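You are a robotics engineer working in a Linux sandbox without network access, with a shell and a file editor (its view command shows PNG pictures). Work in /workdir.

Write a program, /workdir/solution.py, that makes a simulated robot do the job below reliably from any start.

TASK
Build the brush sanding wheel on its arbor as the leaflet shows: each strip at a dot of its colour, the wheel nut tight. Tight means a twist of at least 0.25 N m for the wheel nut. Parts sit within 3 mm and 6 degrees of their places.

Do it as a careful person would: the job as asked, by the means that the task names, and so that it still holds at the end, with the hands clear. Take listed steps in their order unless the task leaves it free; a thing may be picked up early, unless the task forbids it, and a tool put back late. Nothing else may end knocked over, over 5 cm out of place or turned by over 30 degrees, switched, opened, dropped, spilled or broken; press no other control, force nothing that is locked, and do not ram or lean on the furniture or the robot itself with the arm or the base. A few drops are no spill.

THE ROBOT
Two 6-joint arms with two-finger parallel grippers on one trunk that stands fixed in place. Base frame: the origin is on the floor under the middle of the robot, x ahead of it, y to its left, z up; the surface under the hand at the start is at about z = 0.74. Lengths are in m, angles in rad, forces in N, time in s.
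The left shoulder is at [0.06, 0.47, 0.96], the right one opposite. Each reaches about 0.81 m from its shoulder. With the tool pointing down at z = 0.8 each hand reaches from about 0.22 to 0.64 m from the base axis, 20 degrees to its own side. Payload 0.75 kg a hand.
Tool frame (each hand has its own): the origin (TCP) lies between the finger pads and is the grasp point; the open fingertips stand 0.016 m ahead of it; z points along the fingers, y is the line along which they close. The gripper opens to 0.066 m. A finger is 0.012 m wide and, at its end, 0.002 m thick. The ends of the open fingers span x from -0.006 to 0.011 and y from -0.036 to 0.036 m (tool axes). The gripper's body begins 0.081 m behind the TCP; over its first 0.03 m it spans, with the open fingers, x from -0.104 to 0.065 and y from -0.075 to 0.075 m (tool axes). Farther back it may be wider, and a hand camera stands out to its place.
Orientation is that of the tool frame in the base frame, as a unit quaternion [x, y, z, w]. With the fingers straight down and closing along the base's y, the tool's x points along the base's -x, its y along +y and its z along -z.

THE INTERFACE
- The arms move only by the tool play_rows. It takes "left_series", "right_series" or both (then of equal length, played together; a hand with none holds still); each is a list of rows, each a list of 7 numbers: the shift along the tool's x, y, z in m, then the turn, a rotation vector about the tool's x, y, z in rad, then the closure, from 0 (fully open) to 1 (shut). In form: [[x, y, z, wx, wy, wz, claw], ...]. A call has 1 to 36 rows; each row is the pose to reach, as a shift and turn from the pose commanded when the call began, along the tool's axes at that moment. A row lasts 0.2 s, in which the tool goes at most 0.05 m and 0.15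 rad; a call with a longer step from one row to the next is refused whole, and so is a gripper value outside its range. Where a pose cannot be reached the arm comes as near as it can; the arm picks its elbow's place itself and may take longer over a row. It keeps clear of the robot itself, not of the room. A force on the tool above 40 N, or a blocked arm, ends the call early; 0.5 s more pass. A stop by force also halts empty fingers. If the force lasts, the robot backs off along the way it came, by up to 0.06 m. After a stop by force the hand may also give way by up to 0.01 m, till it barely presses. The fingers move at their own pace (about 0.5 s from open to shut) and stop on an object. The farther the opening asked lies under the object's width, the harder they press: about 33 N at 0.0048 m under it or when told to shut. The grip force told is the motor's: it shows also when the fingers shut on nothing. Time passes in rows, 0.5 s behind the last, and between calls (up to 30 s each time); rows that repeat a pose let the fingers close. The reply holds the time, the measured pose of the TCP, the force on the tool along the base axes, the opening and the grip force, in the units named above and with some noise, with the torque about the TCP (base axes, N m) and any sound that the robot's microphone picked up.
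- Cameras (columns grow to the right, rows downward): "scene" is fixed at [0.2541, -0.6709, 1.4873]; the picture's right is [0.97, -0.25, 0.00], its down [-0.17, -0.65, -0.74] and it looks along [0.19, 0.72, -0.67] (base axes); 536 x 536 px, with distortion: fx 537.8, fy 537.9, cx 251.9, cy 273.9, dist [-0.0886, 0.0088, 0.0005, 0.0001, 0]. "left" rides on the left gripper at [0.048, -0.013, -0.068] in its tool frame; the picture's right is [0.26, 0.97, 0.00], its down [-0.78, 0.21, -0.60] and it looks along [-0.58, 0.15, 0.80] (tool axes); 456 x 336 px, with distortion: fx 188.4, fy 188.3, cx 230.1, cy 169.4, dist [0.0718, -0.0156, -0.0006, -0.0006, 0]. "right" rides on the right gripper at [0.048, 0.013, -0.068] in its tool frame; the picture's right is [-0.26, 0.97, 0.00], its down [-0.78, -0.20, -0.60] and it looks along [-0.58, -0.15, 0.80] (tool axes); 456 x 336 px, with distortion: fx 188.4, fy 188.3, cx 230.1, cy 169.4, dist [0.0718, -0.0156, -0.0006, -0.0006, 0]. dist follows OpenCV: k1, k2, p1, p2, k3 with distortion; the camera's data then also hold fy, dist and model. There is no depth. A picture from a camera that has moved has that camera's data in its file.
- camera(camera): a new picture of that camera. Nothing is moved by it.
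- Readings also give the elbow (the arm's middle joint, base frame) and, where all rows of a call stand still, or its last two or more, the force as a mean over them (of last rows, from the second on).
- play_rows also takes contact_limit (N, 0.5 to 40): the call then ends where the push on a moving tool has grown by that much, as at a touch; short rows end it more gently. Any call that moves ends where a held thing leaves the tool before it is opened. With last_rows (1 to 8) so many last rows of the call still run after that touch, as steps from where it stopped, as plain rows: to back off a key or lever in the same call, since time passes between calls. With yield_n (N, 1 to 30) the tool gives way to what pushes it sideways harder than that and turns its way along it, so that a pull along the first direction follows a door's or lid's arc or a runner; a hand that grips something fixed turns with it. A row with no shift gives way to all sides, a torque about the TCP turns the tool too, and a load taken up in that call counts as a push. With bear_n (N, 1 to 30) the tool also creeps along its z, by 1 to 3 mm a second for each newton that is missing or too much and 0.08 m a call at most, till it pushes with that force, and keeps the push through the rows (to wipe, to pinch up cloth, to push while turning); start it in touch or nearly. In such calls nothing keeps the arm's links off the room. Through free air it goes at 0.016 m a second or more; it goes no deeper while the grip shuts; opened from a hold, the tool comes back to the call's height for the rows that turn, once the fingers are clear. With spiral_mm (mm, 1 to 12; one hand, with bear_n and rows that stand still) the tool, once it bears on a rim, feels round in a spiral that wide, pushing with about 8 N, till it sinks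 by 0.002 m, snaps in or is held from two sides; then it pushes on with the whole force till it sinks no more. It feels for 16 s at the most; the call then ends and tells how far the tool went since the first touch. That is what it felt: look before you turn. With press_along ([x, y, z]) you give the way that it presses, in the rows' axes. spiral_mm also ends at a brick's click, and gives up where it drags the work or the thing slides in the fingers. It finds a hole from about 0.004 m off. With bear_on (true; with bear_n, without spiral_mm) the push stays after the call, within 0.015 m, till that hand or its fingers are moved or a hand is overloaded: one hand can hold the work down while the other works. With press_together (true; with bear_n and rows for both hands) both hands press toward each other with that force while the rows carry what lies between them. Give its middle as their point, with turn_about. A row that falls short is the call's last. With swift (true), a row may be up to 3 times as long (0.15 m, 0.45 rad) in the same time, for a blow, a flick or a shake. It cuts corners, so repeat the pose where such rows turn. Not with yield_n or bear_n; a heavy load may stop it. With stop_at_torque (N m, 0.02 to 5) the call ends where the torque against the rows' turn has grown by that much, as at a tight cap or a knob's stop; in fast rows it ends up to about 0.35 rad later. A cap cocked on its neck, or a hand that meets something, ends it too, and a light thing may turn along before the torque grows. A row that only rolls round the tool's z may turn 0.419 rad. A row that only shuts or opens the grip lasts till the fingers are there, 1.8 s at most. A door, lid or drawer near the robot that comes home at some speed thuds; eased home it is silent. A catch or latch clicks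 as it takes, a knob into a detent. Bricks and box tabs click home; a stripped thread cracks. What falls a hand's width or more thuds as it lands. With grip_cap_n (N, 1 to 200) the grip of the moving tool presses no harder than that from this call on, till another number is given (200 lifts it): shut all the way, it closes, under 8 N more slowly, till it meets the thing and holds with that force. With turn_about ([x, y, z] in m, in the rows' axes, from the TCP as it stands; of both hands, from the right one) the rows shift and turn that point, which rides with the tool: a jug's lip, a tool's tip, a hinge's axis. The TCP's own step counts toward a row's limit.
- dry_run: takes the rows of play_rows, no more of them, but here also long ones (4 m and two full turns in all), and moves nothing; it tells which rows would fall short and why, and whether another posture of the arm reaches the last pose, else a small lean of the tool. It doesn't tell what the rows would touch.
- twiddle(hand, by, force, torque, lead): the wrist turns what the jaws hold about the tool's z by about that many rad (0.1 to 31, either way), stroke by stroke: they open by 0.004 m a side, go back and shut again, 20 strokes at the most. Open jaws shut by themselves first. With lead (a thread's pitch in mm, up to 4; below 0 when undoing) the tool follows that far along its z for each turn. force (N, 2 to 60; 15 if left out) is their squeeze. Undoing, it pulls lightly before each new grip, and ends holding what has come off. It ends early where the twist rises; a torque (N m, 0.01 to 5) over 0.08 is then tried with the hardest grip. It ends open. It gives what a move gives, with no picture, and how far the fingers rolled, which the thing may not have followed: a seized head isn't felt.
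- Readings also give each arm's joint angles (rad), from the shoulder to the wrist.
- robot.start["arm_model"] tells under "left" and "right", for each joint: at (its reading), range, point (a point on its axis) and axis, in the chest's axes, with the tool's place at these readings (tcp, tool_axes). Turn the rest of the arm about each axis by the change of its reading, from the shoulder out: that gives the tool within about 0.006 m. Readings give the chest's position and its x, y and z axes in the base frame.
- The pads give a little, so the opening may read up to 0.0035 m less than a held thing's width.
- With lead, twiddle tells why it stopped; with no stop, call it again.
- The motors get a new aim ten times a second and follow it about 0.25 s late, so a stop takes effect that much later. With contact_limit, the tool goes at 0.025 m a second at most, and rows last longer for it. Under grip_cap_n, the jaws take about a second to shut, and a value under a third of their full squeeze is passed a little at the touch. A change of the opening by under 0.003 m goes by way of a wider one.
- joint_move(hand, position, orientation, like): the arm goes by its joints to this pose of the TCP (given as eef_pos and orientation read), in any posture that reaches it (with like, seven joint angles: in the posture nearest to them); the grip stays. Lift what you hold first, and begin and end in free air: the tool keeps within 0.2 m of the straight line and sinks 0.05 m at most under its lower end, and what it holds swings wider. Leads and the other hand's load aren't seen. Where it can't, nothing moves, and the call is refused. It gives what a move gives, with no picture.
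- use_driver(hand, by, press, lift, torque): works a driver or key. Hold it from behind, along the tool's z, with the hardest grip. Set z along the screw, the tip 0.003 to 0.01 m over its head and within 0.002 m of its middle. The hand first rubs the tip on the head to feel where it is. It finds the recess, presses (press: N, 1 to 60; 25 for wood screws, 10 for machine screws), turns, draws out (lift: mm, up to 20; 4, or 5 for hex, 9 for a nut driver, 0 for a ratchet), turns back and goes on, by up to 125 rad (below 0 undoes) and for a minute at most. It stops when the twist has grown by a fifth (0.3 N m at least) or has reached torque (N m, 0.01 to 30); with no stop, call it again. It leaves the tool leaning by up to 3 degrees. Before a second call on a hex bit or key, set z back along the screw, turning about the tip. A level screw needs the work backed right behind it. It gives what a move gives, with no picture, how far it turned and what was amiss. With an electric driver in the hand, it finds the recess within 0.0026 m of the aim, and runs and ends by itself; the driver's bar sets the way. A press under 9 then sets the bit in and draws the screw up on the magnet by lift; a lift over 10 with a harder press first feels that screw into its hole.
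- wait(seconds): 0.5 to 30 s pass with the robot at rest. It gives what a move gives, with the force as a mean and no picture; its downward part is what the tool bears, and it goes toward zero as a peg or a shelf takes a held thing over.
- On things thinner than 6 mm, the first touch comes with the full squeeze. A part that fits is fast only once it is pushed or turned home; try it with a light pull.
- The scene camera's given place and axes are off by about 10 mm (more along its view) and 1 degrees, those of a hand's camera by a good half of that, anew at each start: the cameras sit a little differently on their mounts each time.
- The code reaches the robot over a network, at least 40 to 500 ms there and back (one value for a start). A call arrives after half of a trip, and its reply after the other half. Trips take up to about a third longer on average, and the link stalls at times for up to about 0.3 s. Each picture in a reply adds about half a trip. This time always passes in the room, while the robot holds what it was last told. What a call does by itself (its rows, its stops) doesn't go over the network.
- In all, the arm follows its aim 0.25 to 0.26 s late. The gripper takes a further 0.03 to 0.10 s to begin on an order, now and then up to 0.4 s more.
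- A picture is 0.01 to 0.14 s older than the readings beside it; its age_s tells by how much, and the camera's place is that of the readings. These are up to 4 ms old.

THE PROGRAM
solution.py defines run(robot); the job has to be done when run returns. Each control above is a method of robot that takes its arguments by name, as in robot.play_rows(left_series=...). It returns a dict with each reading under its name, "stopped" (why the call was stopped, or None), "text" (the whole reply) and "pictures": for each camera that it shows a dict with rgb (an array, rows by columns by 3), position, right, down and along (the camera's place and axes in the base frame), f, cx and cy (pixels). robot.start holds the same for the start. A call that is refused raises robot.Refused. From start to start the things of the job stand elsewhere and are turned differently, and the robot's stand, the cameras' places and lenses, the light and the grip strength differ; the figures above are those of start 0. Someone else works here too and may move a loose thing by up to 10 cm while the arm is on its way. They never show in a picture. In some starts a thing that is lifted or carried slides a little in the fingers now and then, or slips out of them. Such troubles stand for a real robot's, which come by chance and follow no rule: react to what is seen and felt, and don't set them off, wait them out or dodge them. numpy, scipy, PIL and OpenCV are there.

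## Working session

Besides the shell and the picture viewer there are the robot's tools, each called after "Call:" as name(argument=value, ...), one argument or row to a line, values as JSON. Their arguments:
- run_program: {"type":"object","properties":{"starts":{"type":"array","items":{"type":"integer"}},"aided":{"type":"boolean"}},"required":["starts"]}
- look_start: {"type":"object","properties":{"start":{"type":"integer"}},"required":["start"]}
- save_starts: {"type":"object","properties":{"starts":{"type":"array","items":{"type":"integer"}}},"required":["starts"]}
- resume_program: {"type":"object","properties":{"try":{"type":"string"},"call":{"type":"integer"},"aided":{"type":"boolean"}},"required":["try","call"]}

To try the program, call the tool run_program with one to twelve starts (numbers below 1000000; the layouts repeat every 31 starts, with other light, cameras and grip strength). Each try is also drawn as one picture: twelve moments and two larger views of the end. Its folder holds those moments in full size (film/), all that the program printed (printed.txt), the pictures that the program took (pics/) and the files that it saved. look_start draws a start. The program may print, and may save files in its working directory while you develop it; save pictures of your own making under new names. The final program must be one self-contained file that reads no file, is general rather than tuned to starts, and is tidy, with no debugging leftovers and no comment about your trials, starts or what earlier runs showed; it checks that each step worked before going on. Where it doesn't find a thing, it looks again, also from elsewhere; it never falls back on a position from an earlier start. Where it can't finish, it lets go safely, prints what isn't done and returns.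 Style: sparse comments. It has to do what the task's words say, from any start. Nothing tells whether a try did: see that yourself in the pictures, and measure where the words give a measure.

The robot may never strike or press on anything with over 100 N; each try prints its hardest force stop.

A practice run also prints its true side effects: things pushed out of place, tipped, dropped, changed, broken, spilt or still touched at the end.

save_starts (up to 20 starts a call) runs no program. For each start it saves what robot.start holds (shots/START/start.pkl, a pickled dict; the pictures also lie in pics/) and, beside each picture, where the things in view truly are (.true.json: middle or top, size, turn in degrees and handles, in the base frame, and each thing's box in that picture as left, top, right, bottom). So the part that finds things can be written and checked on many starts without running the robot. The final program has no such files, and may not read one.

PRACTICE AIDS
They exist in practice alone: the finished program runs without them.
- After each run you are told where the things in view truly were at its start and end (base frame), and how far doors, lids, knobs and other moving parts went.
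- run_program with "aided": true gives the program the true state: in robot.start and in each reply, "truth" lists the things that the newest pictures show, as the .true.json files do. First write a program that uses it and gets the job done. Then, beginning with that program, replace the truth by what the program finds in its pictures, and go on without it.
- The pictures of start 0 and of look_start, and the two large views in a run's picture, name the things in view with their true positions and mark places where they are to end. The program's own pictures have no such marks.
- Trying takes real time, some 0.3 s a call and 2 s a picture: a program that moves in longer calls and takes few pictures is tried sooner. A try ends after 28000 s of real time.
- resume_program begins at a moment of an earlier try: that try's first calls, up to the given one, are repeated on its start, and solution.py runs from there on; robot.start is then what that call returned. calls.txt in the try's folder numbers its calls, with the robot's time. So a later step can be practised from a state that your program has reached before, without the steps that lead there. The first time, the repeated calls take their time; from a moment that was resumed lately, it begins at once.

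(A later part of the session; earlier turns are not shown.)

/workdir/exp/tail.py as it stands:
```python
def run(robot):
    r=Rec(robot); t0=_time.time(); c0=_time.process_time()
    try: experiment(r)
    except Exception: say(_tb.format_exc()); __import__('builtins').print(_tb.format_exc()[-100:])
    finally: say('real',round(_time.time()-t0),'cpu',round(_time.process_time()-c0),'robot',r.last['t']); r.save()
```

```bash
cd /workdir && ls && wc -l src/*.py exp/*.py && cat build.py && cat src/a_geom.py src/b_edges.py
```

```text
__pycache__
ana.py
build.py
common.py
dev.py
exp
ik_id.py
kin.py
lay.py
meas1.py
meas10.py
meas11.py
meas12.py
meas2.py
meas3.py
meas4.py
meas5.py
meas6.py
meas7.py
meas8.py
meas9.py
mock.py
mock2.py
mot0.py
pics
plot.py
runs
sh.py
sheet.py
shots
show.py
solution.py
src
start0
summ.py
t.py
v
   117 src/a_geom.py
   226 src/b_edges.py
   212 src/c_models.py
   234 src/d_arm.py
   211 src/e_find.py
   136 src/f_cell.py
   211 src/g_handle.py
   304 src/h_job.py
    53 exp/e1.py
    29 exp/e2.py
    16 exp/e3.py
    23 exp/e4.py
    24 exp/e5.py
    24 exp/e6.py
    21 exp/e7.py
    17 exp/e8.py
     1 exp/full.py
   110 exp/rec.py
     5 exp/tail.py
  1974 total
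import sys,glob
s='\n\n'.join(open(f).read().strip()+'\n' for f in sorted(glob.glob('/workdir/src/*.py')))
if len(sys.argv)>1:
    s+='\n\n'+open('/workdir/exp/rec.py').read()+'\n\n'+open(f'/workdir/exp/{sys.argv[1]}.py').read()+'\n\n'+open('/workdir/exp/tail.py').read()
open('/workdir/solution.py','w').write(s)
"""Builds the brush sanding wheel: collar, flange, hub, coarse strips, fine strips, flange, nut."""
import itertools

import cv2
import numpy as np
from scipy.optimize import least_squares, linear_sum_assignment
from scipy.spatial import ConvexHull
from scipy.spatial.transform import Rotation

MM = 0.001
DEG = np.pi / 180
TABLE = 0.74
UP = np.array([0.0, 0.0, 1.0])
cv2.setNumThreads(1)


class Failed(Exception):
    """A step that cannot be finished."""


class Stopped(Failed):
    """A move that ended early."""


class Lost(Failed):
    """A thing that is not where it was taken to be."""


# ---------------------------------------------------------------- frames

def rot_x(a):
    c, s = np.cos(a), np.sin(a)
    return np.array([[1.0, 0, 0], [0, c, -s], [0, s, c]])


def rot_y(a):
    c, s = np.cos(a), np.sin(a)
    return np.array([[c, 0, s], [0, 1.0, 0], [-s, 0, c]])


def rot_z(a):
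    c, s = np.cos(a), np.sin(a)
    return np.array([[c, -s, 0], [s, c, 0], [0, 0, 1.0]])


def pose(R=None, p=(0, 0, 0)):
    T = np.eye(4)
    if R is not None:
        T[:3, :3] = R
    T[:3, 3] = p
    return T


def shift(x=0.0, y=0.0, z=0.0):
    return pose(None, (x, y, z))


def turn(a):
    return pose(rot_z(a))


def inv(T):
    return pose(T[:3, :3].T, -T[:3, :3].T @ T[:3, 3])


def apply(T, P):
    return np.asarray(P) @ T[:3, :3].T + T[:3, 3]


def to_pose(v):
    return pose(cv2.Rodrigues(np.array(v[3:6], float))[0], v[:3])


def to_vec(T):
    return np.r_[T[:3, 3], Rotation.from_matrix(T[:3, :3]).as_rotvec()]


def gap(A, B):
    v = to_vec(inv(A) @ B)
    return np.linalg.norm(v[:3]), np.linalg.norm(v[3:])


def blend(A, B, t):
    return A @ to_pose(to_vec(inv(A) @ B) * t)


def wrap(a, period=2 * np.pi):
    return (a + period / 2) % period - period / 2


def unit(v):
    return v / np.maximum(np.linalg.norm(v, axis=-1, keepdims=True), 1e-12)


def heading(a):
    return np.array([np.cos(a), np.sin(a), 0.0])


def yaw_of(T):
    return np.arctan2(T[1, 0] - T[0, 1], T[0, 0] + T[1, 1])


def bearing_of(v):
    return np.arctan2(v[1], v[0])


def tilt_of(T):
    return np.arccos(np.clip(T[2, 2], -1, 1))


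def leaning(toward, lean, roll=0.0):
    """Tool axes with the wrist leaning to the given bearing; at roll 0 the camera is on the low side."""
    return rot_z(toward + np.pi) @ rot_y(np.pi - lean) @ rot_z(roll)


def upright(T):
    return shift(*T[:3, 3]) @ turn(yaw_of(T))
# ---------------------------------------------------------------- pictures and edge fitting

class View:
    """An undistorted picture with its gradients."""

    def __init__(self, picture):
        self.f = np.array([picture["f"], picture.get("fy", picture["f"])], float)
        self.c = np.array([picture["cx"], picture["cy"]], float)
        K = np.array([[self.f[0], 0, self.c[0]], [0, self.f[1], self.c[1]], [0, 0, 1]])
        raw = np.asarray(picture["rgb"], np.float32)
        h, w = raw.shape[:2]
        dist = np.array(picture.get("dist", np.zeros(5)), float)
        mx, my = cv2.initUndistortRectifyMap(K, dist, None, K, (w, h), cv2.CV_32FC1)
        rgb = cv2.remap(raw, mx, my, cv2.INTER_CUBIC, borderMode=cv2.BORDER_REPLICATE).clip(0, 255)
        self.valid = ((mx > 2) & (mx < w - 3) & (my > 2) & (my < h - 3)).astype(np.float32)
        self.soft = cv2.GaussianBlur(rgb, (0, 0), 0.6)
        self.gx = cv2.Scharr(self.soft, -1, 1, 0, scale=1 / 32)
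        self.gy = cv2.Scharr(self.soft, -1, 0, 1, scale=1 / 32)
        few = self.soft[::4, ::4].reshape(-1, 3)
        self.white = few[np.argsort(few.sum(1))[len(few) * 6 // 10:len(few) * 9 // 10]].mean(0) + 1
        axes = np.array([picture["right"], picture["down"], picture["along"]], float).T
        self.given = pose(Rotation.from_matrix(axes).as_matrix(), picture["position"])
        self.T = self.given
        self.blockers = []

    def project(self, P):
        return P[..., :2] / np.maximum(P[..., 2:], 1e-3) * self.f + self.c

    def pixel(self, P):
        return self.project(apply(inv(self.T), P))

    def on_plane(self, uv, z):
        n = (np.asarray(uv, float) - self.c) / self.f
        d = np.concatenate([n, np.ones_like(n[..., :1])], -1) @ self.T[:3, :3].T
        return self.T[:3, 3] + d * ((z - self.T[2, 3]) / np.minimum(d[..., 2:], -1e-6))

    @staticmethod
    def sample(image, uv):
        uv = np.asarray(uv, np.float32)
        if uv.size == 0:
            return np.zeros(uv.shape[:-1] + image.shape[2:], np.float32)
        grid = uv if uv.ndim == 3 else uv[None]
        out = cv2.remap(image, grid[..., 0], grid[..., 1], cv2.INTER_LINEAR)
        return out if uv.ndim == 3 else out[0]

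    def sees(self, P):
        """Which points (camera frame) lie in the picture and behind no blocker."""
        ok = (P[:, 2] > 0.012) & (self.sample(self.valid, self.project(P)) > 0.99)
        for T, solids in self.blockers:
            ok &= ~hidden(apply(inv(T), P), inv(T)[:3, 3], solids, 1.0 * MM)
        return ok

    def free(self):
        """Mask of the pixels that no blocker covers."""
        h, w = self.valid.shape
        v, u = np.mgrid[1:h:3, 1:w:3]
        rays = np.c_[(np.c_[u.ravel(), v.ravel()] - self.c) / self.f, np.ones(u.size)]
        mask = cv2.erode(self.sees(rays * 0.3).reshape(u.shape).astype(np.float32), np.ones((3, 3)))
        return cv2.resize(mask, (w, h), interpolation=cv2.INTER_NEAREST)


def hull(points):
    return np.unique(ConvexHull(points).equations.round(7), axis=0)


def hidden(P, eye, solids, margin=-0.25 * MM):
    out = np.zeros(len(P), bool)
    for planes in solids:
        at_point = P @ planes[:, :3].T + planes[:, 3] - margin
        slope = planes[:, :3] @ eye + planes[:, 3] - margin - at_point
        t = -at_point / np.where(np.abs(slope) < 1e-12, 1e-12, slope)
        enter = np.where(slope < 0, t, 0).max(1).clip(0, None)
        leave = np.where(slope >= 0, t, 1).min(1).clip(None, 1)
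        out |= enter < leave
    return out


def circle(r, n=48, start=0.0):
    a = start + np.arange(n) * 2 * np.pi / n
    return r * np.c_[np.cos(a), np.sin(a)]


def rectangle(x0, x1, y0, y1):
    return np.array([[x0, y0], [x1, y0], [x1, y1], [x0, y1]], float)


class Shape:
    """Points along a thing's edges, and convex solids that hide them. Built in mm, kept in m."""

    def __init__(self, spacing):
        self.spacing = spacing
        self.rows = np.zeros((0, 15))
        self.solids = []

    def edge(self, a, b, n1, n2, smooth=False, dark=0, weight=1.0):
        """dark: 1 where the thing is darker than what lies behind its outline."""
        a, b = np.array(a, float), np.array(b, float)
        length = np.linalg.norm(b - a)
        n = max(1, int(round(length / self.spacing - 0.01)))
        P = a + (b - a) * ((np.arange(n) + 0.5) / n)[:, None]
        rest = np.r_[(b - a) / length, n1, n2, smooth, dark, weight]
        self.rows = np.r_[self.rows, np.c_[P * MM, np.tile(rest, (n, 1))]]

    def solid(self, outline, z0, z1):
        self.solids.append(hull(np.r_[np.c_[outline, np.full(len(outline), z0)],
                                      np.c_[outline, np.full(len(outline), z1)]] * MM))

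    def prism(self, outline, z0, z1, parts="tbs", solid=True, **style):
        """Edges of an upright prism: t(op), b(ottom), s(ides). A clockwise outline is a hole."""
        ahead = np.roll(outline, -1, 0)
        side = unit(np.c_[(ahead - outline)[:, ::-1] * [1, -1], np.zeros(len(outline))])
        for i, (a, b) in enumerate(zip(outline, ahead)):
            if "t" in parts:
                self.edge([*a, z1], [*b, z1], side[i], UP, **style)
            if "b" in parts:
                self.edge([*a, z0], [*b, z0], side[i], -UP, **style)
            if "s" in parts:
                self.edge([*a, z0], [*a, z1], side[i - 1], side[i], smooth=side[i - 1] @ side[i] > 0.85, **style)
        if solid:
            self.solid(outline, z0, z1)
        return self

    def join(self, other, T=None):
        T = np.eye(4) if T is None else T
        rows = other.rows.copy()
        rows[:, :3] = apply(T, rows[:, :3])
        for k in (3, 6, 9):
            rows[:, k:k + 3] = rows[:, k:k + 3] @ T[:3, :3].T
        self.rows = np.r_[self.rows, rows]
        self.solids = self.solids + [planes @ inv(T) for planes in other.solids]
        return self

    def visible(self, view, T):
        """Index, pixel, outward normal and darkness of the edge points seen with the thing at T (camera frame)."""
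        eye = inv(T)[:3, 3]
        r = self.rows
        to_eye = eye - r[:, :3]
        a, b = (to_eye * r[:, 6:9]).sum(1) > 0, (to_eye * r[:, 9:12]).sum(1) > 0
        k = np.flatnonzero(np.where(r[:, 12] > 0, a ^ b, a | b))
        k = k[view.sees(apply(T, r[k, :3]))]
        k = k[~hidden(r[k, :3], eye, self.solids)]
        uv = view.project(apply(T, r[k, :3]))
        along = unit(view.project(apply(T, r[k, :3] + 1e-4 * r[k, 3:6])) - uv)
        normal = along[:, ::-1] * [1, -1]
        out = view.project(apply(T, r[k, :3] + 1e-4 * (r[k, 6:9] + r[k, 9:12]))) - uv
        normal *= np.where((out * normal).sum(1) < 0, -1, 1)[:, None]
        return k, uv, normal, r[k, 13] * (a ^ b)[k]


def contrast(view, uv, normal, dark):
    """Edge strength across the normals at pixels uv (points by places by 2): raw, and relative to the brightness."""
    gx, gy = view.sample(view.gx, uv), view.sample(view.gy, uv)
    nx, ny = normal[:, 0, None, None].astype(np.float32), normal[:, 1, None, None].astype(np.float32)
    across, along = gx * nx + gy * ny, gy * nx - gx * ny
    raw = np.sqrt((across ** 2).sum(2))
    clean = np.maximum(raw - np.sqrt((along ** 2).sum(2)), 0) * (across.sum(2) * dark[:, None] >= 0)
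    return raw, clean / (view.sample(view.soft, uv).sum(2) / 3 + 40) * view.sample(view.valid, uv)


def match_edges(view, uv, normal, dark, reach):
    """Offset along each normal to the nearest clear edge, and how clear it is (0 to 1)."""
    s = np.arange(-reach - 0.5, reach + 0.51, 0.5)
    raw, clear = contrast(view, uv[:, None] + s[:, None] * normal[:, None], normal, dark)
    peak = (raw[:, 1:-1] >= raw[:, :-2]) & (raw[:, 1:-1] > raw[:, 2:])
    clear = np.clip((clear[:, 1:-1] - 0.012) / 0.1, 0, None) * peak
    j = (np.sqrt(np.minimum(clear, 2)) * np.exp(-(s[1:-1] / reach) ** 2)).argmax(1)
    i = np.arange(len(uv))
    a, b, c = raw[i, j], raw[i, j + 1], raw[i, j + 2]
    fine = np.clip(0.5 * (a - c) / np.minimum(a - 2 * b + c, -1e-6), -0.5, 0.5)
    return s[j + 1] + 0.5 * fine, np.minimum(clear[i, j], 1)


def pixel_jacobian(view, T, P, normal):
    C = apply(T, P)
    nf = normal * view.f / C[:, 2:]
    a = np.c_[nf, -(nf * C[:, :2]).sum(1) / C[:, 2]] @ T[:3, :3]
    return np.c_[a, np.cross(P, a)]


class Fit:
    """A thing's pose in the camera frame, with its information matrix and the share of its edges found."""

    def __init__(self, T, info=None, score=0.0, count=0):
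        self.T, self.info, self.score, self.count = T, info, score, count


def fit_edges(view, shape, T, prior, sigma, reaches):
    """Refines T. prior and sigma (6 numbers, thing's axes, or an information matrix) hold it."""
    sigma = np.asarray(sigma, float)
    held = sigma if sigma.ndim == 2 else np.diag(sigma ** -2)
    result = Fit(T, np.zeros((6, 6)))
    for reach in reaches:
        k, uv, normal, dark = shape.visible(view, T)
        if len(k) < 6:
            return result
        offset, clear = match_edges(view, uv, normal, dark, reach)
        P, goal = shape.rows[k, :3], (uv * normal).sum(1) + offset
        weight = clear * shape.rows[k, 14] / max(0.8, 0.4 * reach) ** 2
        limit = max(1.1, 1.1 * reach - 0.6)
        for _ in range(3):
            error = goal - (view.project(apply(T, P)) * normal).sum(1)
            w = weight * np.clip(1 - (error / limit) ** 2, 0, None) ** 2
            J = pixel_jacobian(view, T, P, normal)
            info = (J.T * w) @ J
            T = T @ to_pose(np.linalg.solve(info + held, J.T @ (w * error) + held @ to_vec(inv(T) @ prior)))
        good = (np.abs(error) < 0.9) * np.minimum(3 * clear, 1)
        result = Fit(T, info, np.average(good, weights=shape.rows[k, 14]), len(k))
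    return result


def slide(view, shape, T, radius, step=1.5, most=120):
    """The best shift of the thing across the line of sight within radius pixels: its score and pose."""
    k, uv, normal, dark = shape.visible(view, T)
    if len(k) < 10:
        return 0.0, T
    pick = np.linspace(0, len(k) - 1, min(most, len(k))).astype(int)
    s = np.arange(-int(radius / step), int(radius / step) + 1) * step
    moves = np.array([(a, b) for a in s for b in s if np.hypot(a, b) <= radius + 1e-6])
    clear = contrast(view, uv[pick, None] + moves, normal[pick], dark[pick])[1]
    score = np.average(np.minimum(clear / 0.1, 1), axis=0, weights=shape.rows[k[pick], 14])
    score = score * (1 - 0.15 * (moves ** 2).sum(1) / max(radius, 1) ** 2)
    j = score.argmax()
    depth = apply(T, shape.rows[k, :3])[:, 2].mean()
    return score[j], shift(*(moves[j] / view.f * depth)) @ T
```

```bash
cd /workdir && cat src/c_models.py src/d_arm.py
```

```text
# ---------------------------------------------------------------- shapes

def finger_shape(opening):
    """Outline of both fingers as the hand camera sees them; the frame is centred on the fingertips' width."""
    s = Shape(1.5)
    facing = np.array([50.0, 0, -50])
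    for side in (-1, 1):
        m, o = np.array([1, side, 1]), np.array([0, side * opening / MM / 2, 0])
        for a, b, out, weight in (([4.1, -0.07, 16], [-4.1, -0.07, 16], [0, 0, 1], 3),
                                  ([-5.5, 0, 14], [-23.7, 5.1, -35], [-1, -1, 0], 1),
                                  ([5.2, 2.96, 14], [11.2, 15.78, -16], [1, 1, 0], 1)):
            s.edge(a * m + o, b * m + o, out * m + facing, out * m - facing, dark=1, weight=weight)
        blade = [[4.8, 0, 16], [-4.8, 0, 16], [4.8, 2.1, 16], [-4.8, 2.1, 16],
                 [-27.5, 6.1, -45], [24, 6.1, -45], [17, 28.2, -45], [-17, 28.2, -45]]
        root = [[x, y, z] for x in (-28, 27) for y, z in ((5, -30), (45, -30), (8, -70), (50, -70))]
        s.solids += [hull((np.array(part) * m + o) * MM) for part in (blade, root)]
    return s


def rounded_square(half, radius, n=5):
    return np.concatenate([circle(radius, 4 * n, k * np.pi / 2)[:n + 1] + circle((half - radius) * 2 ** 0.5, 4, np.pi / 4)[k]
                           for k in range(4)])


def ring_shape(radius, bore, low, high, dark=0):
    s = Shape(4).prism(circle(radius, 40), low, high, dark=dark)
    return s.prism(circle(bore, 20)[::-1], low, high, "t", solid=False)


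PLATE_RIM, PLATE_TOP, HEX_TOP, STUD_TOP = 12.4 * MM, 14 * MM, 104.2 * MM, 124.2 * MM
SLOT_RADIUS, DOT_RADIUS, STRIP_HEIGHT = 22.1 * MM, 15.5 * MM, 60 * MM
STAR = circle(1, 40) * (21.1 + 2.7 * np.cos(np.arange(40) * np.pi / 4))[:, None]


def plate_shape():
    s = Shape(4).prism(rounded_square(60, 12.5), 0, PLATE_RIM / MM)
    s.prism(circle(17 / 3 ** 0.5, 6), PLATE_TOP / MM, HEX_TOP / MM, "ts")
    return s.prism(circle(5, 16), HEX_TOP / MM, STUD_TOP / MM, "ts")


def hub_shape(mounted=False):
    """The x axis points to a corner of the bore, where a blue dot lies. Once mounted, only the top counts."""
    s = Shape(3)
    slot = np.array([[28.95, -1.72], [24.7, -1.72], [24.7, -3.3], [19.5, -3.3], [19.5, 3.3], [24.7, 3.3], [24.7, 1.72],
                     [28.95, 1.72], [28.47, 5.53], [27.42, 9.44]])
    turns = [rot_z(k * np.pi / 6)[:2, :2].T for k in range(12)]
    for R in turns:
        s.prism((circle(2.57, 8) + [DOT_RADIUS / MM, 0]) @ R, 0, 60, "t", solid=False)
    s.prism(np.concatenate([slot @ R for R in turns]), 0, 60, "t", solid=False)
    if mounted:
        return s.prism(circle(17 / 3 ** 0.5, 6), 60, 64.2, "").prism(circle(5, 12), 64.2, 84.2, "")
    s.prism(circle(11.3, 6)[::-1], 0, 60, "t", solid=False)
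    s.spacing = 5
    return s.prism(circle(28.9, 36), 0, 60, "bs", weight=0.5)


def nut_shape():
    s = Shape(4).prism(STAR, 11.1, 23, solid=False, dark=1).prism(circle(12.7, 20), 0, 11.1, "bs", dark=1)
    s.solid(circle(19, 10), 11.1, 23)
    return s.prism(circle(7.9, 16), 23, 23.8, "t", solid=False)


def strip_shape():
    """Origin under the bead, x toward the brush; the cloth faces -y."""
    bead, neck, holder = rectangle(-2.2, 2.2, -2.85, 2.85), rectangle(2.2, 7.7, -1.4, 1.4), rectangle(7.7, 17, -3.55, 3.55)
    profile = np.array([bead[0], bead[1], neck[0], neck[1], *holder, neck[2], neck[3], bead[2], bead[3]])
    s = Shape(2).prism(profile, 3, 60, "ts", solid=False).prism(holder, 0, 60, "b")
    s.prism(rectangle(-1.3, 1.3, -1.95, 1.95), 0, 3, "b")
    s.solid(bead, 3, 60)
    s.solid(neck, 0, 60)
    s.spacing = 3
    return s.prism(np.array([[17, -3.15], [52.8, -3.15], [50.8, 2.85], [17, 2.85]]), 0.5, 59, weight=0.6)


def leaflet_shape():
    s, corners = Shape(10), np.array([[0, -220, 1], [0, 220, 1], [139, 220, 246], [139, -220, 246]], float)
    face = unit(np.cross(corners[3] - corners[0], corners[1] - corners[0]))
    for a, b in zip(corners, np.roll(corners, -1, 0)):
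        s.edge(a, b, face, unit(np.cross(face, b - a)))
    return s


PLATE, LEAFLET = plate_shape(), leaflet_shape()


# ---------------------------------------------------------------- kinds of parts

def is_red(c):
    return c[..., 0] > 1.45 * np.maximum(c[..., 1], c[..., 2]) + 0.02


def is_blue(c):
    return (c[..., 2] > 1.3 * c[..., 0] + 0.02) & (c[..., 2] > 1.1 * c[..., 1])


def is_wood(c):
    return (c[..., 0] > 1.3 * c[..., 2] + 0.02) & (c[..., 1] > 1.12 * c[..., 2]) & (c[..., 0] < 1.6 * c[..., 1])


def is_dark(c):
    return c.max(-1) < 0.5


def is_grey(c):
    return (c.min(-1) > 0.3) & (c.max(-1) < 1.25 * c.min(-1))


class Block:
    """An obstacle: a rounded rectangle in its frame's xy plane, filled between two heights."""

    def __init__(self, T, top, radius=0.0, half=(0.0, 0.0), bottom=0.0):
        self.T, self.top, self.radius, self.half, self.bottom = T, top, radius, np.array(half), bottom

    def at(self, T):
        return Block(T @ self.T, self.top, self.radius, self.half, self.bottom)

    def distance(self, P):
        L = apply(inv(self.T), P)
        beside = np.abs(L[..., :2]) - self.half
        side = np.linalg.norm(np.maximum(beside, 0), axis=-1) + np.minimum(beside.max(-1), 0) - self.radius
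        over = np.maximum(L[..., 2] - self.top, self.bottom - L[..., 2])
        return np.where((side > 0) & (over > 0), np.hypot(side, over), np.maximum(side, over))

    def surface(self):
        around = circle(1, 12, np.pi / 12)
        outline = np.r_[self.radius * around + np.sign(around) * self.half, [(0, 0)]]
        return apply(self.T, [(x, y, z) for x, y in outline for z in np.linspace(self.bottom, self.top, 3)])


class Grasp:
    """The tool's pose in a part's frame, the width that is pinched, and how little this hold is liked."""

    def __init__(self, tip, toward, lean, width, cost=0.0):
        self.T = pose(leaning(toward, lean), tip) @ shift(z=-TIP)
        self.width, self.opening, self.cost = width, min(width + 0.022, OPEN), cost


class Kind:
    """A sort of part: edges, bulk, symmetry, coloured spots (points in mm, normal, test), top outline and grasps."""

    def __init__(self, name, shape, block, folds, spots, outline=None, grasps=()):
        self.name, self.shape, self.block, self.spots, self.outline, self.grasps = name, shape, block, spots, outline, grasps
        self.round = folds > 12
        self.turns = np.array([turn(2 * np.pi * k / folds) for k in range(folds)])
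        self.points = block.surface()
        self.middle = apply(block.T, [0, 0, block.top / 2])


def round_grasps(width, floor, beyond, liked, bearings=(0.0,)):
    """Pinches across the axis: the fingertips' lowest corner is at the floor's height, and so far beyond the axis."""
    return [Grasp(-beyond * heading(toward) + (floor + 4.8 * MM * np.sin(lean)) * UP, toward, lean, width, abs(lean - liked))
            for toward in bearings for lean in np.arange(10, 56, 5) * DEG]


def strip_grasps():
    """From end to end with the hand beside the strip, or across the holder with the hand over the bead or the brush."""
    def grasp(x, toward, lean, width, cost):
        return Grasp(np.array([x, 0, 0.051]) + 0.009 * leaning(toward, lean)[:, 2], toward, lean, width, cost)

    leans = np.arange(10, 56, 5) * DEG
    return ([grasp(0.0252, side * np.pi / 2, lean, 0.0535, abs(lean - 0.5) + 3 * max(lean - 0.75, 0))
             for side in (-1, 1) for lean in leans] +
            [grasp(0.012, toward, lean, 0.0063, cost + abs(lean - 0.5) + 4 * max(lean - 0.75, 0))
             for toward, cost in ((np.pi, 2.6), (0, 3.5)) for lean in leans])


def level(points, z):
    return np.c_[points, np.full(len(points), z)]


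def strip_kind(name, colour):
    faces = [(np.array([(x, y, z) for x in xs for z in range(8, 60, 11)], float), np.sign(y) * np.array([0, 1, 0]), test)
             for xs, y, test in (((12, 25, 42), -3.6, colour), ((12,), 3.6, colour), ((28, 42), 3, is_wood))]
    top = level([(0, 0), (10, 0), (12, 0), (14, 0)], 60), UP, colour
    back = np.array([(-2.2, 0, z) for z in range(8, 60, 11)]), np.array([-1, 0, 0]), colour
    return Kind(name, strip_shape(), Block(shift(0.0252), STRIP_HEIGHT, half=(0.0274, 0.0036)), 1, faces + [top, back],
                grasps=strip_grasps())


OPEN, TIP = 0.066, 16 * MM
COLLAR = Kind("spacer collar", ring_shape(17.8, 10.5, 0.5, 15.5), Block(shift(), 0.016, 0.018), 36,
              [(level(circle(14.2, 12), 16), UP, is_grey)], [circle(17.8), circle(10.5)],
              round_grasps(0.036, 2.5 * MM, 7 * MM, 0.7))
FLANGE = Kind("flange", ring_shape(28.7, 10.5, 0.7, 9.3, 1), Block(shift(), 0.010, 0.029), 36,
              [(level(circle(r, 12), 10), UP, is_dark) for r in (16, 25)], [circle(28.7), circle(10.5)],
              round_grasps(0.058, 1.5 * MM, 6 * MM, 0.6))
HUB = Kind("hub", hub_shape(), Block(shift(), 0.060, 0.029), 6,
           [(level(circle(15.5, 6, start), 60), UP, test) for start, test in ((0, is_blue), (np.pi / 6, is_red))], None,
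           round_grasps(0.058, 32 * MM, 8 * MM, 0.5, np.arange(4) * 15 * DEG))
WHEEL = Kind("wheel", hub_shape(True), HUB.block, 6, HUB.spots)
NUT = Kind("wheel nut", nut_shape(), Block(shift(), 0.024, 0.024), 5,
           [(level(circle(14, 10), 23.5), UP, is_dark)], [STAR],
           round_grasps(0.043, 8 * MM, 6 * MM, 0.7, np.array([18, 54]) * DEG))
COARSE, FINE = strip_kind("coarse strip", is_red), strip_kind("fine strip", is_blue)
RACK = Kind("rack", Shape(6).prism(rectangle(-127, 127, -40, 40), 0, 22.6), Block(shift(), 0.024, half=(0.13, 0.04)), 2,
            [(level([(x, y) for x in range(-120, 121, 20) for y in (-35, 35)], 23), UP, is_wood)])
POCKETS = [shift(0.04 * k - 0.101, 0.025, 0.008) @ turn(-np.pi / 2) for k in range(6)]


class Thing:
    """A part at pose T (None while unknown or in a hand); held is its pose in the tool's frame, goal where it is headed."""

    def __init__(self, kind, T=None):
        self.kind, self.T, self.held = kind, T, None
        self.last_place, self.rack, self.goal, self.fitted = None, None, None, False

    def lose(self):
        if self.T is not None:
            self.last_place, self.T = self.T[:3, 3], None

    def block(self):
        return self.kind.block.at(self.T)
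# ---------------------------------------------------------------- arms

UPPER_ARM, FOREARM, HAND, ELBOW_BEND = 0.30585, 0.3, 0.1997, 0.1963
JOINT_LOW = np.array([-2.95, -1.7, ELBOW_BEND + 0.3, -2.6, 0.25, -2.95])
JOINT_HIGH = np.array([2.95, 1.15, 2.9, 2.6, 2.1, 2.95])
PADS = shift(0.0045, 0, 0.001)
BACK_OFF = np.array([5, 9, 10, 12, 12, 12]) * 1e-3


def hand_points(opening):
    """Points on the fingers and the gripper's body, and the room that each needs."""
    back = np.array([0, 6, 12, 19, 27, 36, 46, 58, 70, 84.0])
    faces = ((0.1 * back, np.minimum(4.8 + 0.37 * back, 28)),
             (np.minimum(2.1 + 0.43 * back, 42), np.minimum(4.8 + 0.2 * back, 28)))
    fingers = np.concatenate([np.c_[a * half, side * (opening / MM / 2 + y), 16 - back]
                              for y, half in faces for a in (-1, 0, 1) for side in (-1, 1)])
    body = np.array([(x, y, z) for x in (-108, -85, -65, -45, -22, 0, 22, 42, 61) for y in np.linspace(-75, 75, 9)
                     for z in (-81, -125) if abs(y) < 40 or -70 < x < 50], float)
    return np.r_[fingers, body] * MM, np.r_[0.02 * (16 - fingers[:, 2]), np.full(len(body), 5.0)] * MM


class Arm:
    """One arm, steered in true tool poses: joint offsets and the camera's mount are measured, friction is fed forward."""

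    def __init__(self, robot, side):
        self.robot, self.side = robot, side
        self.sign = -1 if side == "left" else 1
        self.shoulder = np.array([0.06, -0.47 * self.sign, 0.96])
        self.offsets = np.zeros(6)
        self.trim = np.zeros((3, 6))
        self.take(robot.start)
        self.command, self.closure, self.way = None, 0.0, np.zeros(6)
        view = View(robot.start["pictures"][side])
        self.lens, self.given_mount = (view.f, view.c), inv(view.given) @ self.read
        self.mount = self.given_mount @ PADS
        self.load, self.pinch = None, 0.0

    def take(self, reply):
        side = self.side
        self.read = pose(Rotation.from_quat(reply[side + "_orientation"]).as_matrix(), reply[side + "_eef_pos"])
        self.angles = np.delete(np.array(reply[side + "_joint angles"], float), 2)
        self.width = reply[side + "_gripper_width"]
        self.reply = reply

    def forward(self, q):
        a, b = q[1] + ELBOW_BEND, q[1] + q[2]
        base = rot_z(self.sign * q[0])
        wrist = self.shoulder + base @ [UPPER_ARM * np.sin(a) + FOREARM * np.sin(b), 0,
                                        UPPER_ARM * np.cos(a) + FOREARM * np.cos(b)]
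        R = base @ rot_y(b) @ rot_z(self.sign * q[3]) @ rot_y(q[4]) @ rot_z(self.sign * q[5])
        return pose(R, wrist + HAND * R[:, 2]) @ PADS

    def inverse(self, T):
        """Joint angles for one pose or a stack of them; beyond reach the elbow comes out straight."""
        T = T @ inv(PADS)
        w = T[..., :3, 3] - HAND * T[..., :3, 2] - self.shoulder
        bend = np.arccos(np.clip(((w ** 2).sum(-1) - UPPER_ARM ** 2 - FOREARM ** 2) / (2 * UPPER_ARM * FOREARM), -1, 1))
        bearing = np.arctan2(w[..., 1], w[..., 0])
        a = np.arctan2(np.hypot(w[..., 0], w[..., 1]), w[..., 2]) - np.arctan2(FOREARM * np.sin(bend),
                                                                              UPPER_ARM + FOREARM * np.cos(bend))
        base = Rotation.from_euler("ZY", np.stack([bearing, a + bend], -1).reshape(-1, 2)).as_matrix()
        M = base.reshape(T.shape[:-2] + (3, 3)).swapaxes(-1, -2) @ T[..., :3, :3]
        return np.stack([self.sign * bearing, a - ELBOW_BEND, bend + ELBOW_BEND,
                         self.sign * np.arctan2(M[..., 1, 2], M[..., 0, 2]), np.arccos(np.clip(M[..., 2, 2], -1, 1)),
                         self.sign * np.arctan2(M[..., 2, 1], -M[..., 2, 0])], -1)

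    def slack(self, T):
        """How far the joints stay from their limits at these poses (rad)."""
        q = self.inverse(T)
        return np.minimum(q - JOINT_LOW, JOINT_HIGH - q).min(-1)

    @property
    def q(self):
        return self.inverse(self.read @ PADS) + self.offsets

    @property
    def T(self):
        return self.forward(self.q)

    def lag(self, q, way):
        """Where the joints come to rest beside their command after moving each way (-1, 0, 1)."""
        lever = np.linalg.norm((self.forward(q)[:3, 3] - self.shoulder)[:2]) / 0.57
        sag = np.array([0, 0.0195 * lever, 0.007, 0, 0.003, 0])
        friction = np.array([0.002, 0.0135 * lever, 0.007, 0.003, 0.003, 0.002])
        trim = np.where(way == 0, (self.trim[1] + self.trim[2]) / 2, self.trim[way.astype(int), np.arange(6)])
        return sag - friction * way + trim

    def order(self, q, way):
        return self.forward(q - self.offsets - self.lag(q, way)) @ inv(PADS)

    def jump(self, q):
        """A joint move; afterwards the commanded pose is known again."""
        C = self.order(q, np.sign(q - self.q) * (np.abs(q - self.q) > 0.002))
        self.take(self.robot.joint_move(hand=self.side, position=C[:3, 3].tolist(),
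                                        orientation=Rotation.from_matrix(C[:3, :3]).as_quat().tolist(),
                                        like=np.insert(q - self.offsets, 2, 0).tolist()))
        self.command = C

    def regain(self):
        """After a call that ended early, commands the pose at which the arm stands."""
        try:
            self.jump(self.q)
        except self.robot.Refused:
            self.command = self.read

    def play(self, orders, openings=None, **options):
        rows, last = [], self.command
        for C, closure in zip(orders, [1 - o / OPEN for o in openings] if openings else [self.closure] * len(orders)):
            far, angle = gap(last, C)
            n = int(max(far / 0.048, angle / 0.145)) + 1
            rows += [(blend(last, C, k / n), closure) for k in range(1, n + 1)]
            last = C
        for i in range(0, len(rows), 36):
            series = [[*to_vec(inv(self.command) @ C).tolist(), float(c)] for C, c in rows[i:i + 36]]
            self.take(self.robot.play_rows(**{self.side + "_series": series}, **options))
            self.command, self.closure = rows[i:i + 36][-1]
            why = self.reply["stopped"] or next((v for k, v in self.reply.items() if "out of reach" in k), None)
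            if why:
                self.regain()
            if self.load and (self.width < 0.4 * self.pinch or "left the tool" in (why or "")):
                raise Lost(f"the {self.release().kind.name} slipped out of the fingers")
            if why:
                raise Stopped(f"the {self.side} arm {why}")

    def release(self):
        thing, self.load = self.load, None
        thing.T = self.T @ thing.held
        return thing

    def orders(self, path):
        out, last, way = [], self.q, np.zeros(6)
        for q in path:
            moved = np.abs(q - last) > 0.0012
            way, last = np.where(moved, np.sign(q - last), way), np.where(moved, q, last)
            out.append(self.order(q, way))
        return out

    def follow(self, path, opening=None, **options):
        self.play(self.orders(path), None if opening is None else [opening] * len(path), **options)

    def straight(self, A, B, step):
        far, angle = gap(A, B)
        n = int(max(far / step, angle / 0.11)) + 1
        return list(self.inverse(np.array([blend(A, B, k / n) for k in range(1, n + 1)])))

    def line(self, T, step=0.015):
        self.follow(self.straight(self.T, T, step))

    def run_in(self, T, start, rows):
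        """Eases into T from start with every joint first backed off, so that friction holds each by a like amount."""
        path = self.inverse(np.array([blend(start, T, 1 - (1 - k / rows) ** 1.4) for k in range(rows + 1)]))
        self.way = way = np.where(path[-1] < path[0], -1.0, 1.0)
        self.play([self.order(path[0] - way * BACK_OFF, -way)] * 2 + [self.order(q, way) for q in path])

    def learn(self, T, gain):
        """Takes the miss of a run into T as a correction for the next runs."""
        where = self.way.astype(int), np.arange(6)
        self.trim[where] = np.clip(self.trim[where] + gain * np.clip(self.q - self.inverse(T), -0.012, 0.012), -0.025, 0.025)

    def near(self, T, start, rows=5):
        self.run_in(T, start, rows)
        self.learn(T, 0.2)

    def reach(self, T, start, tolerance, tries, point=(0, 0, 0)):
        """Runs in till the point (tool frame) is where it lies at pose T, in height less exactly; returns the miss."""
        for _ in range(tries):
            self.run_in(T, start, 16)
            miss = np.linalg.norm((apply(self.T, point) - apply(T, point)) * [1, 1, 0.25])
            self.learn(T, 0.45)
            if miss < tolerance:
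                break
        return miss

    def press_on(self, A, B, step=0.6 * MM):
        """Carries the last run on from pose A to pose B."""
        self.play([self.order(q, self.way) for q in self.straight(A, B, step)])

    def grip(self, *openings):
        self.play([self.command] * len(openings), [min(opening, OPEN) for opening in openings])
        return self.width

    def look(self):
        view = View(self.robot.camera(camera=self.side)["pictures"][self.side])
        view.arm, view.width = self, self.width
        view.q = self.inverse(view.given @ self.given_mount @ PADS)
        self.place(view)
        return view

    def place(self, view):
        view.tool = self.forward(view.q + self.offsets)
        view.T = view.tool @ inv(self.mount)
        view.blockers = [(self.mount, finger_shape(view.width).solids)]

    def shows(self, point, T, margin=25):
        """Whether the point would lie well inside the picture, ahead of the fingers, with the tool at T."""
        P = apply(self.mount @ inv(T), point)
        u, v = P[:2] / max(P[2], 1e-3) * self.lens[0] + self.lens[1]
        return 0.04 < P[2] < 0.2 and margin < v < self.lens[1][1] and margin < u < 2 * self.lens[1][0] - margin

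    def aim(self, target, toward, lean, distance, above=0.35):
        """The tool pose that shows the target at this distance, so far above the picture's middle (rad)."""
        camera = inv(self.mount)
        ray = unit(rot_y(above) @ (camera[:3, 2] * [1, 0.6, 1]))
        R = leaning(toward, lean)
        return pose(R, np.asarray(target) - R @ (camera[:3, 3] + ray * distance))

    def fit_mount(self, views):
        prior, held = self.given_mount @ PADS, np.diag(np.array([0.006] * 3 + [0.008] * 3) ** -2)
        best = Fit(prior)
        for view in views:
            view.blockers, shape = [], finger_shape(view.width)
            shape.solids = []
            if best.score > 0.9:
                continue

            def nearness(T):
                offset, clear = match_edges(view, *shape.visible(view, T)[1:], 8)
                return -(clear * np.exp(-(offset / 5) ** 2)).mean()

            starts = sorted((prior @ shift(*d) for d in itertools.product(np.arange(-15, 16, 5) * MM, repeat=3)), key=nearness)
            best = max([best] + [fit_edges(view, shape, T, prior, held, (12, 9, 6, 4, 3, 2, 1.5)) for T in starts[:6]],
                       key=lambda fit: fit.score)
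        if best.score < 0.6:
            raise Failed(f"the {self.side} camera does not show its fingers")
        T = best.T
        for view in views:
            shape = finger_shape(view.width)
            shape.solids = []
            fit = fit_edges(view, shape, T, prior, held, (3, 2, 1.5, 1.5))
            if fit.score > 0.8:
                T, prior, held = fit.T, fit.T, held + fit.info / len(views)
        self.mount = T
        for view in views:
            self.place(view)
```

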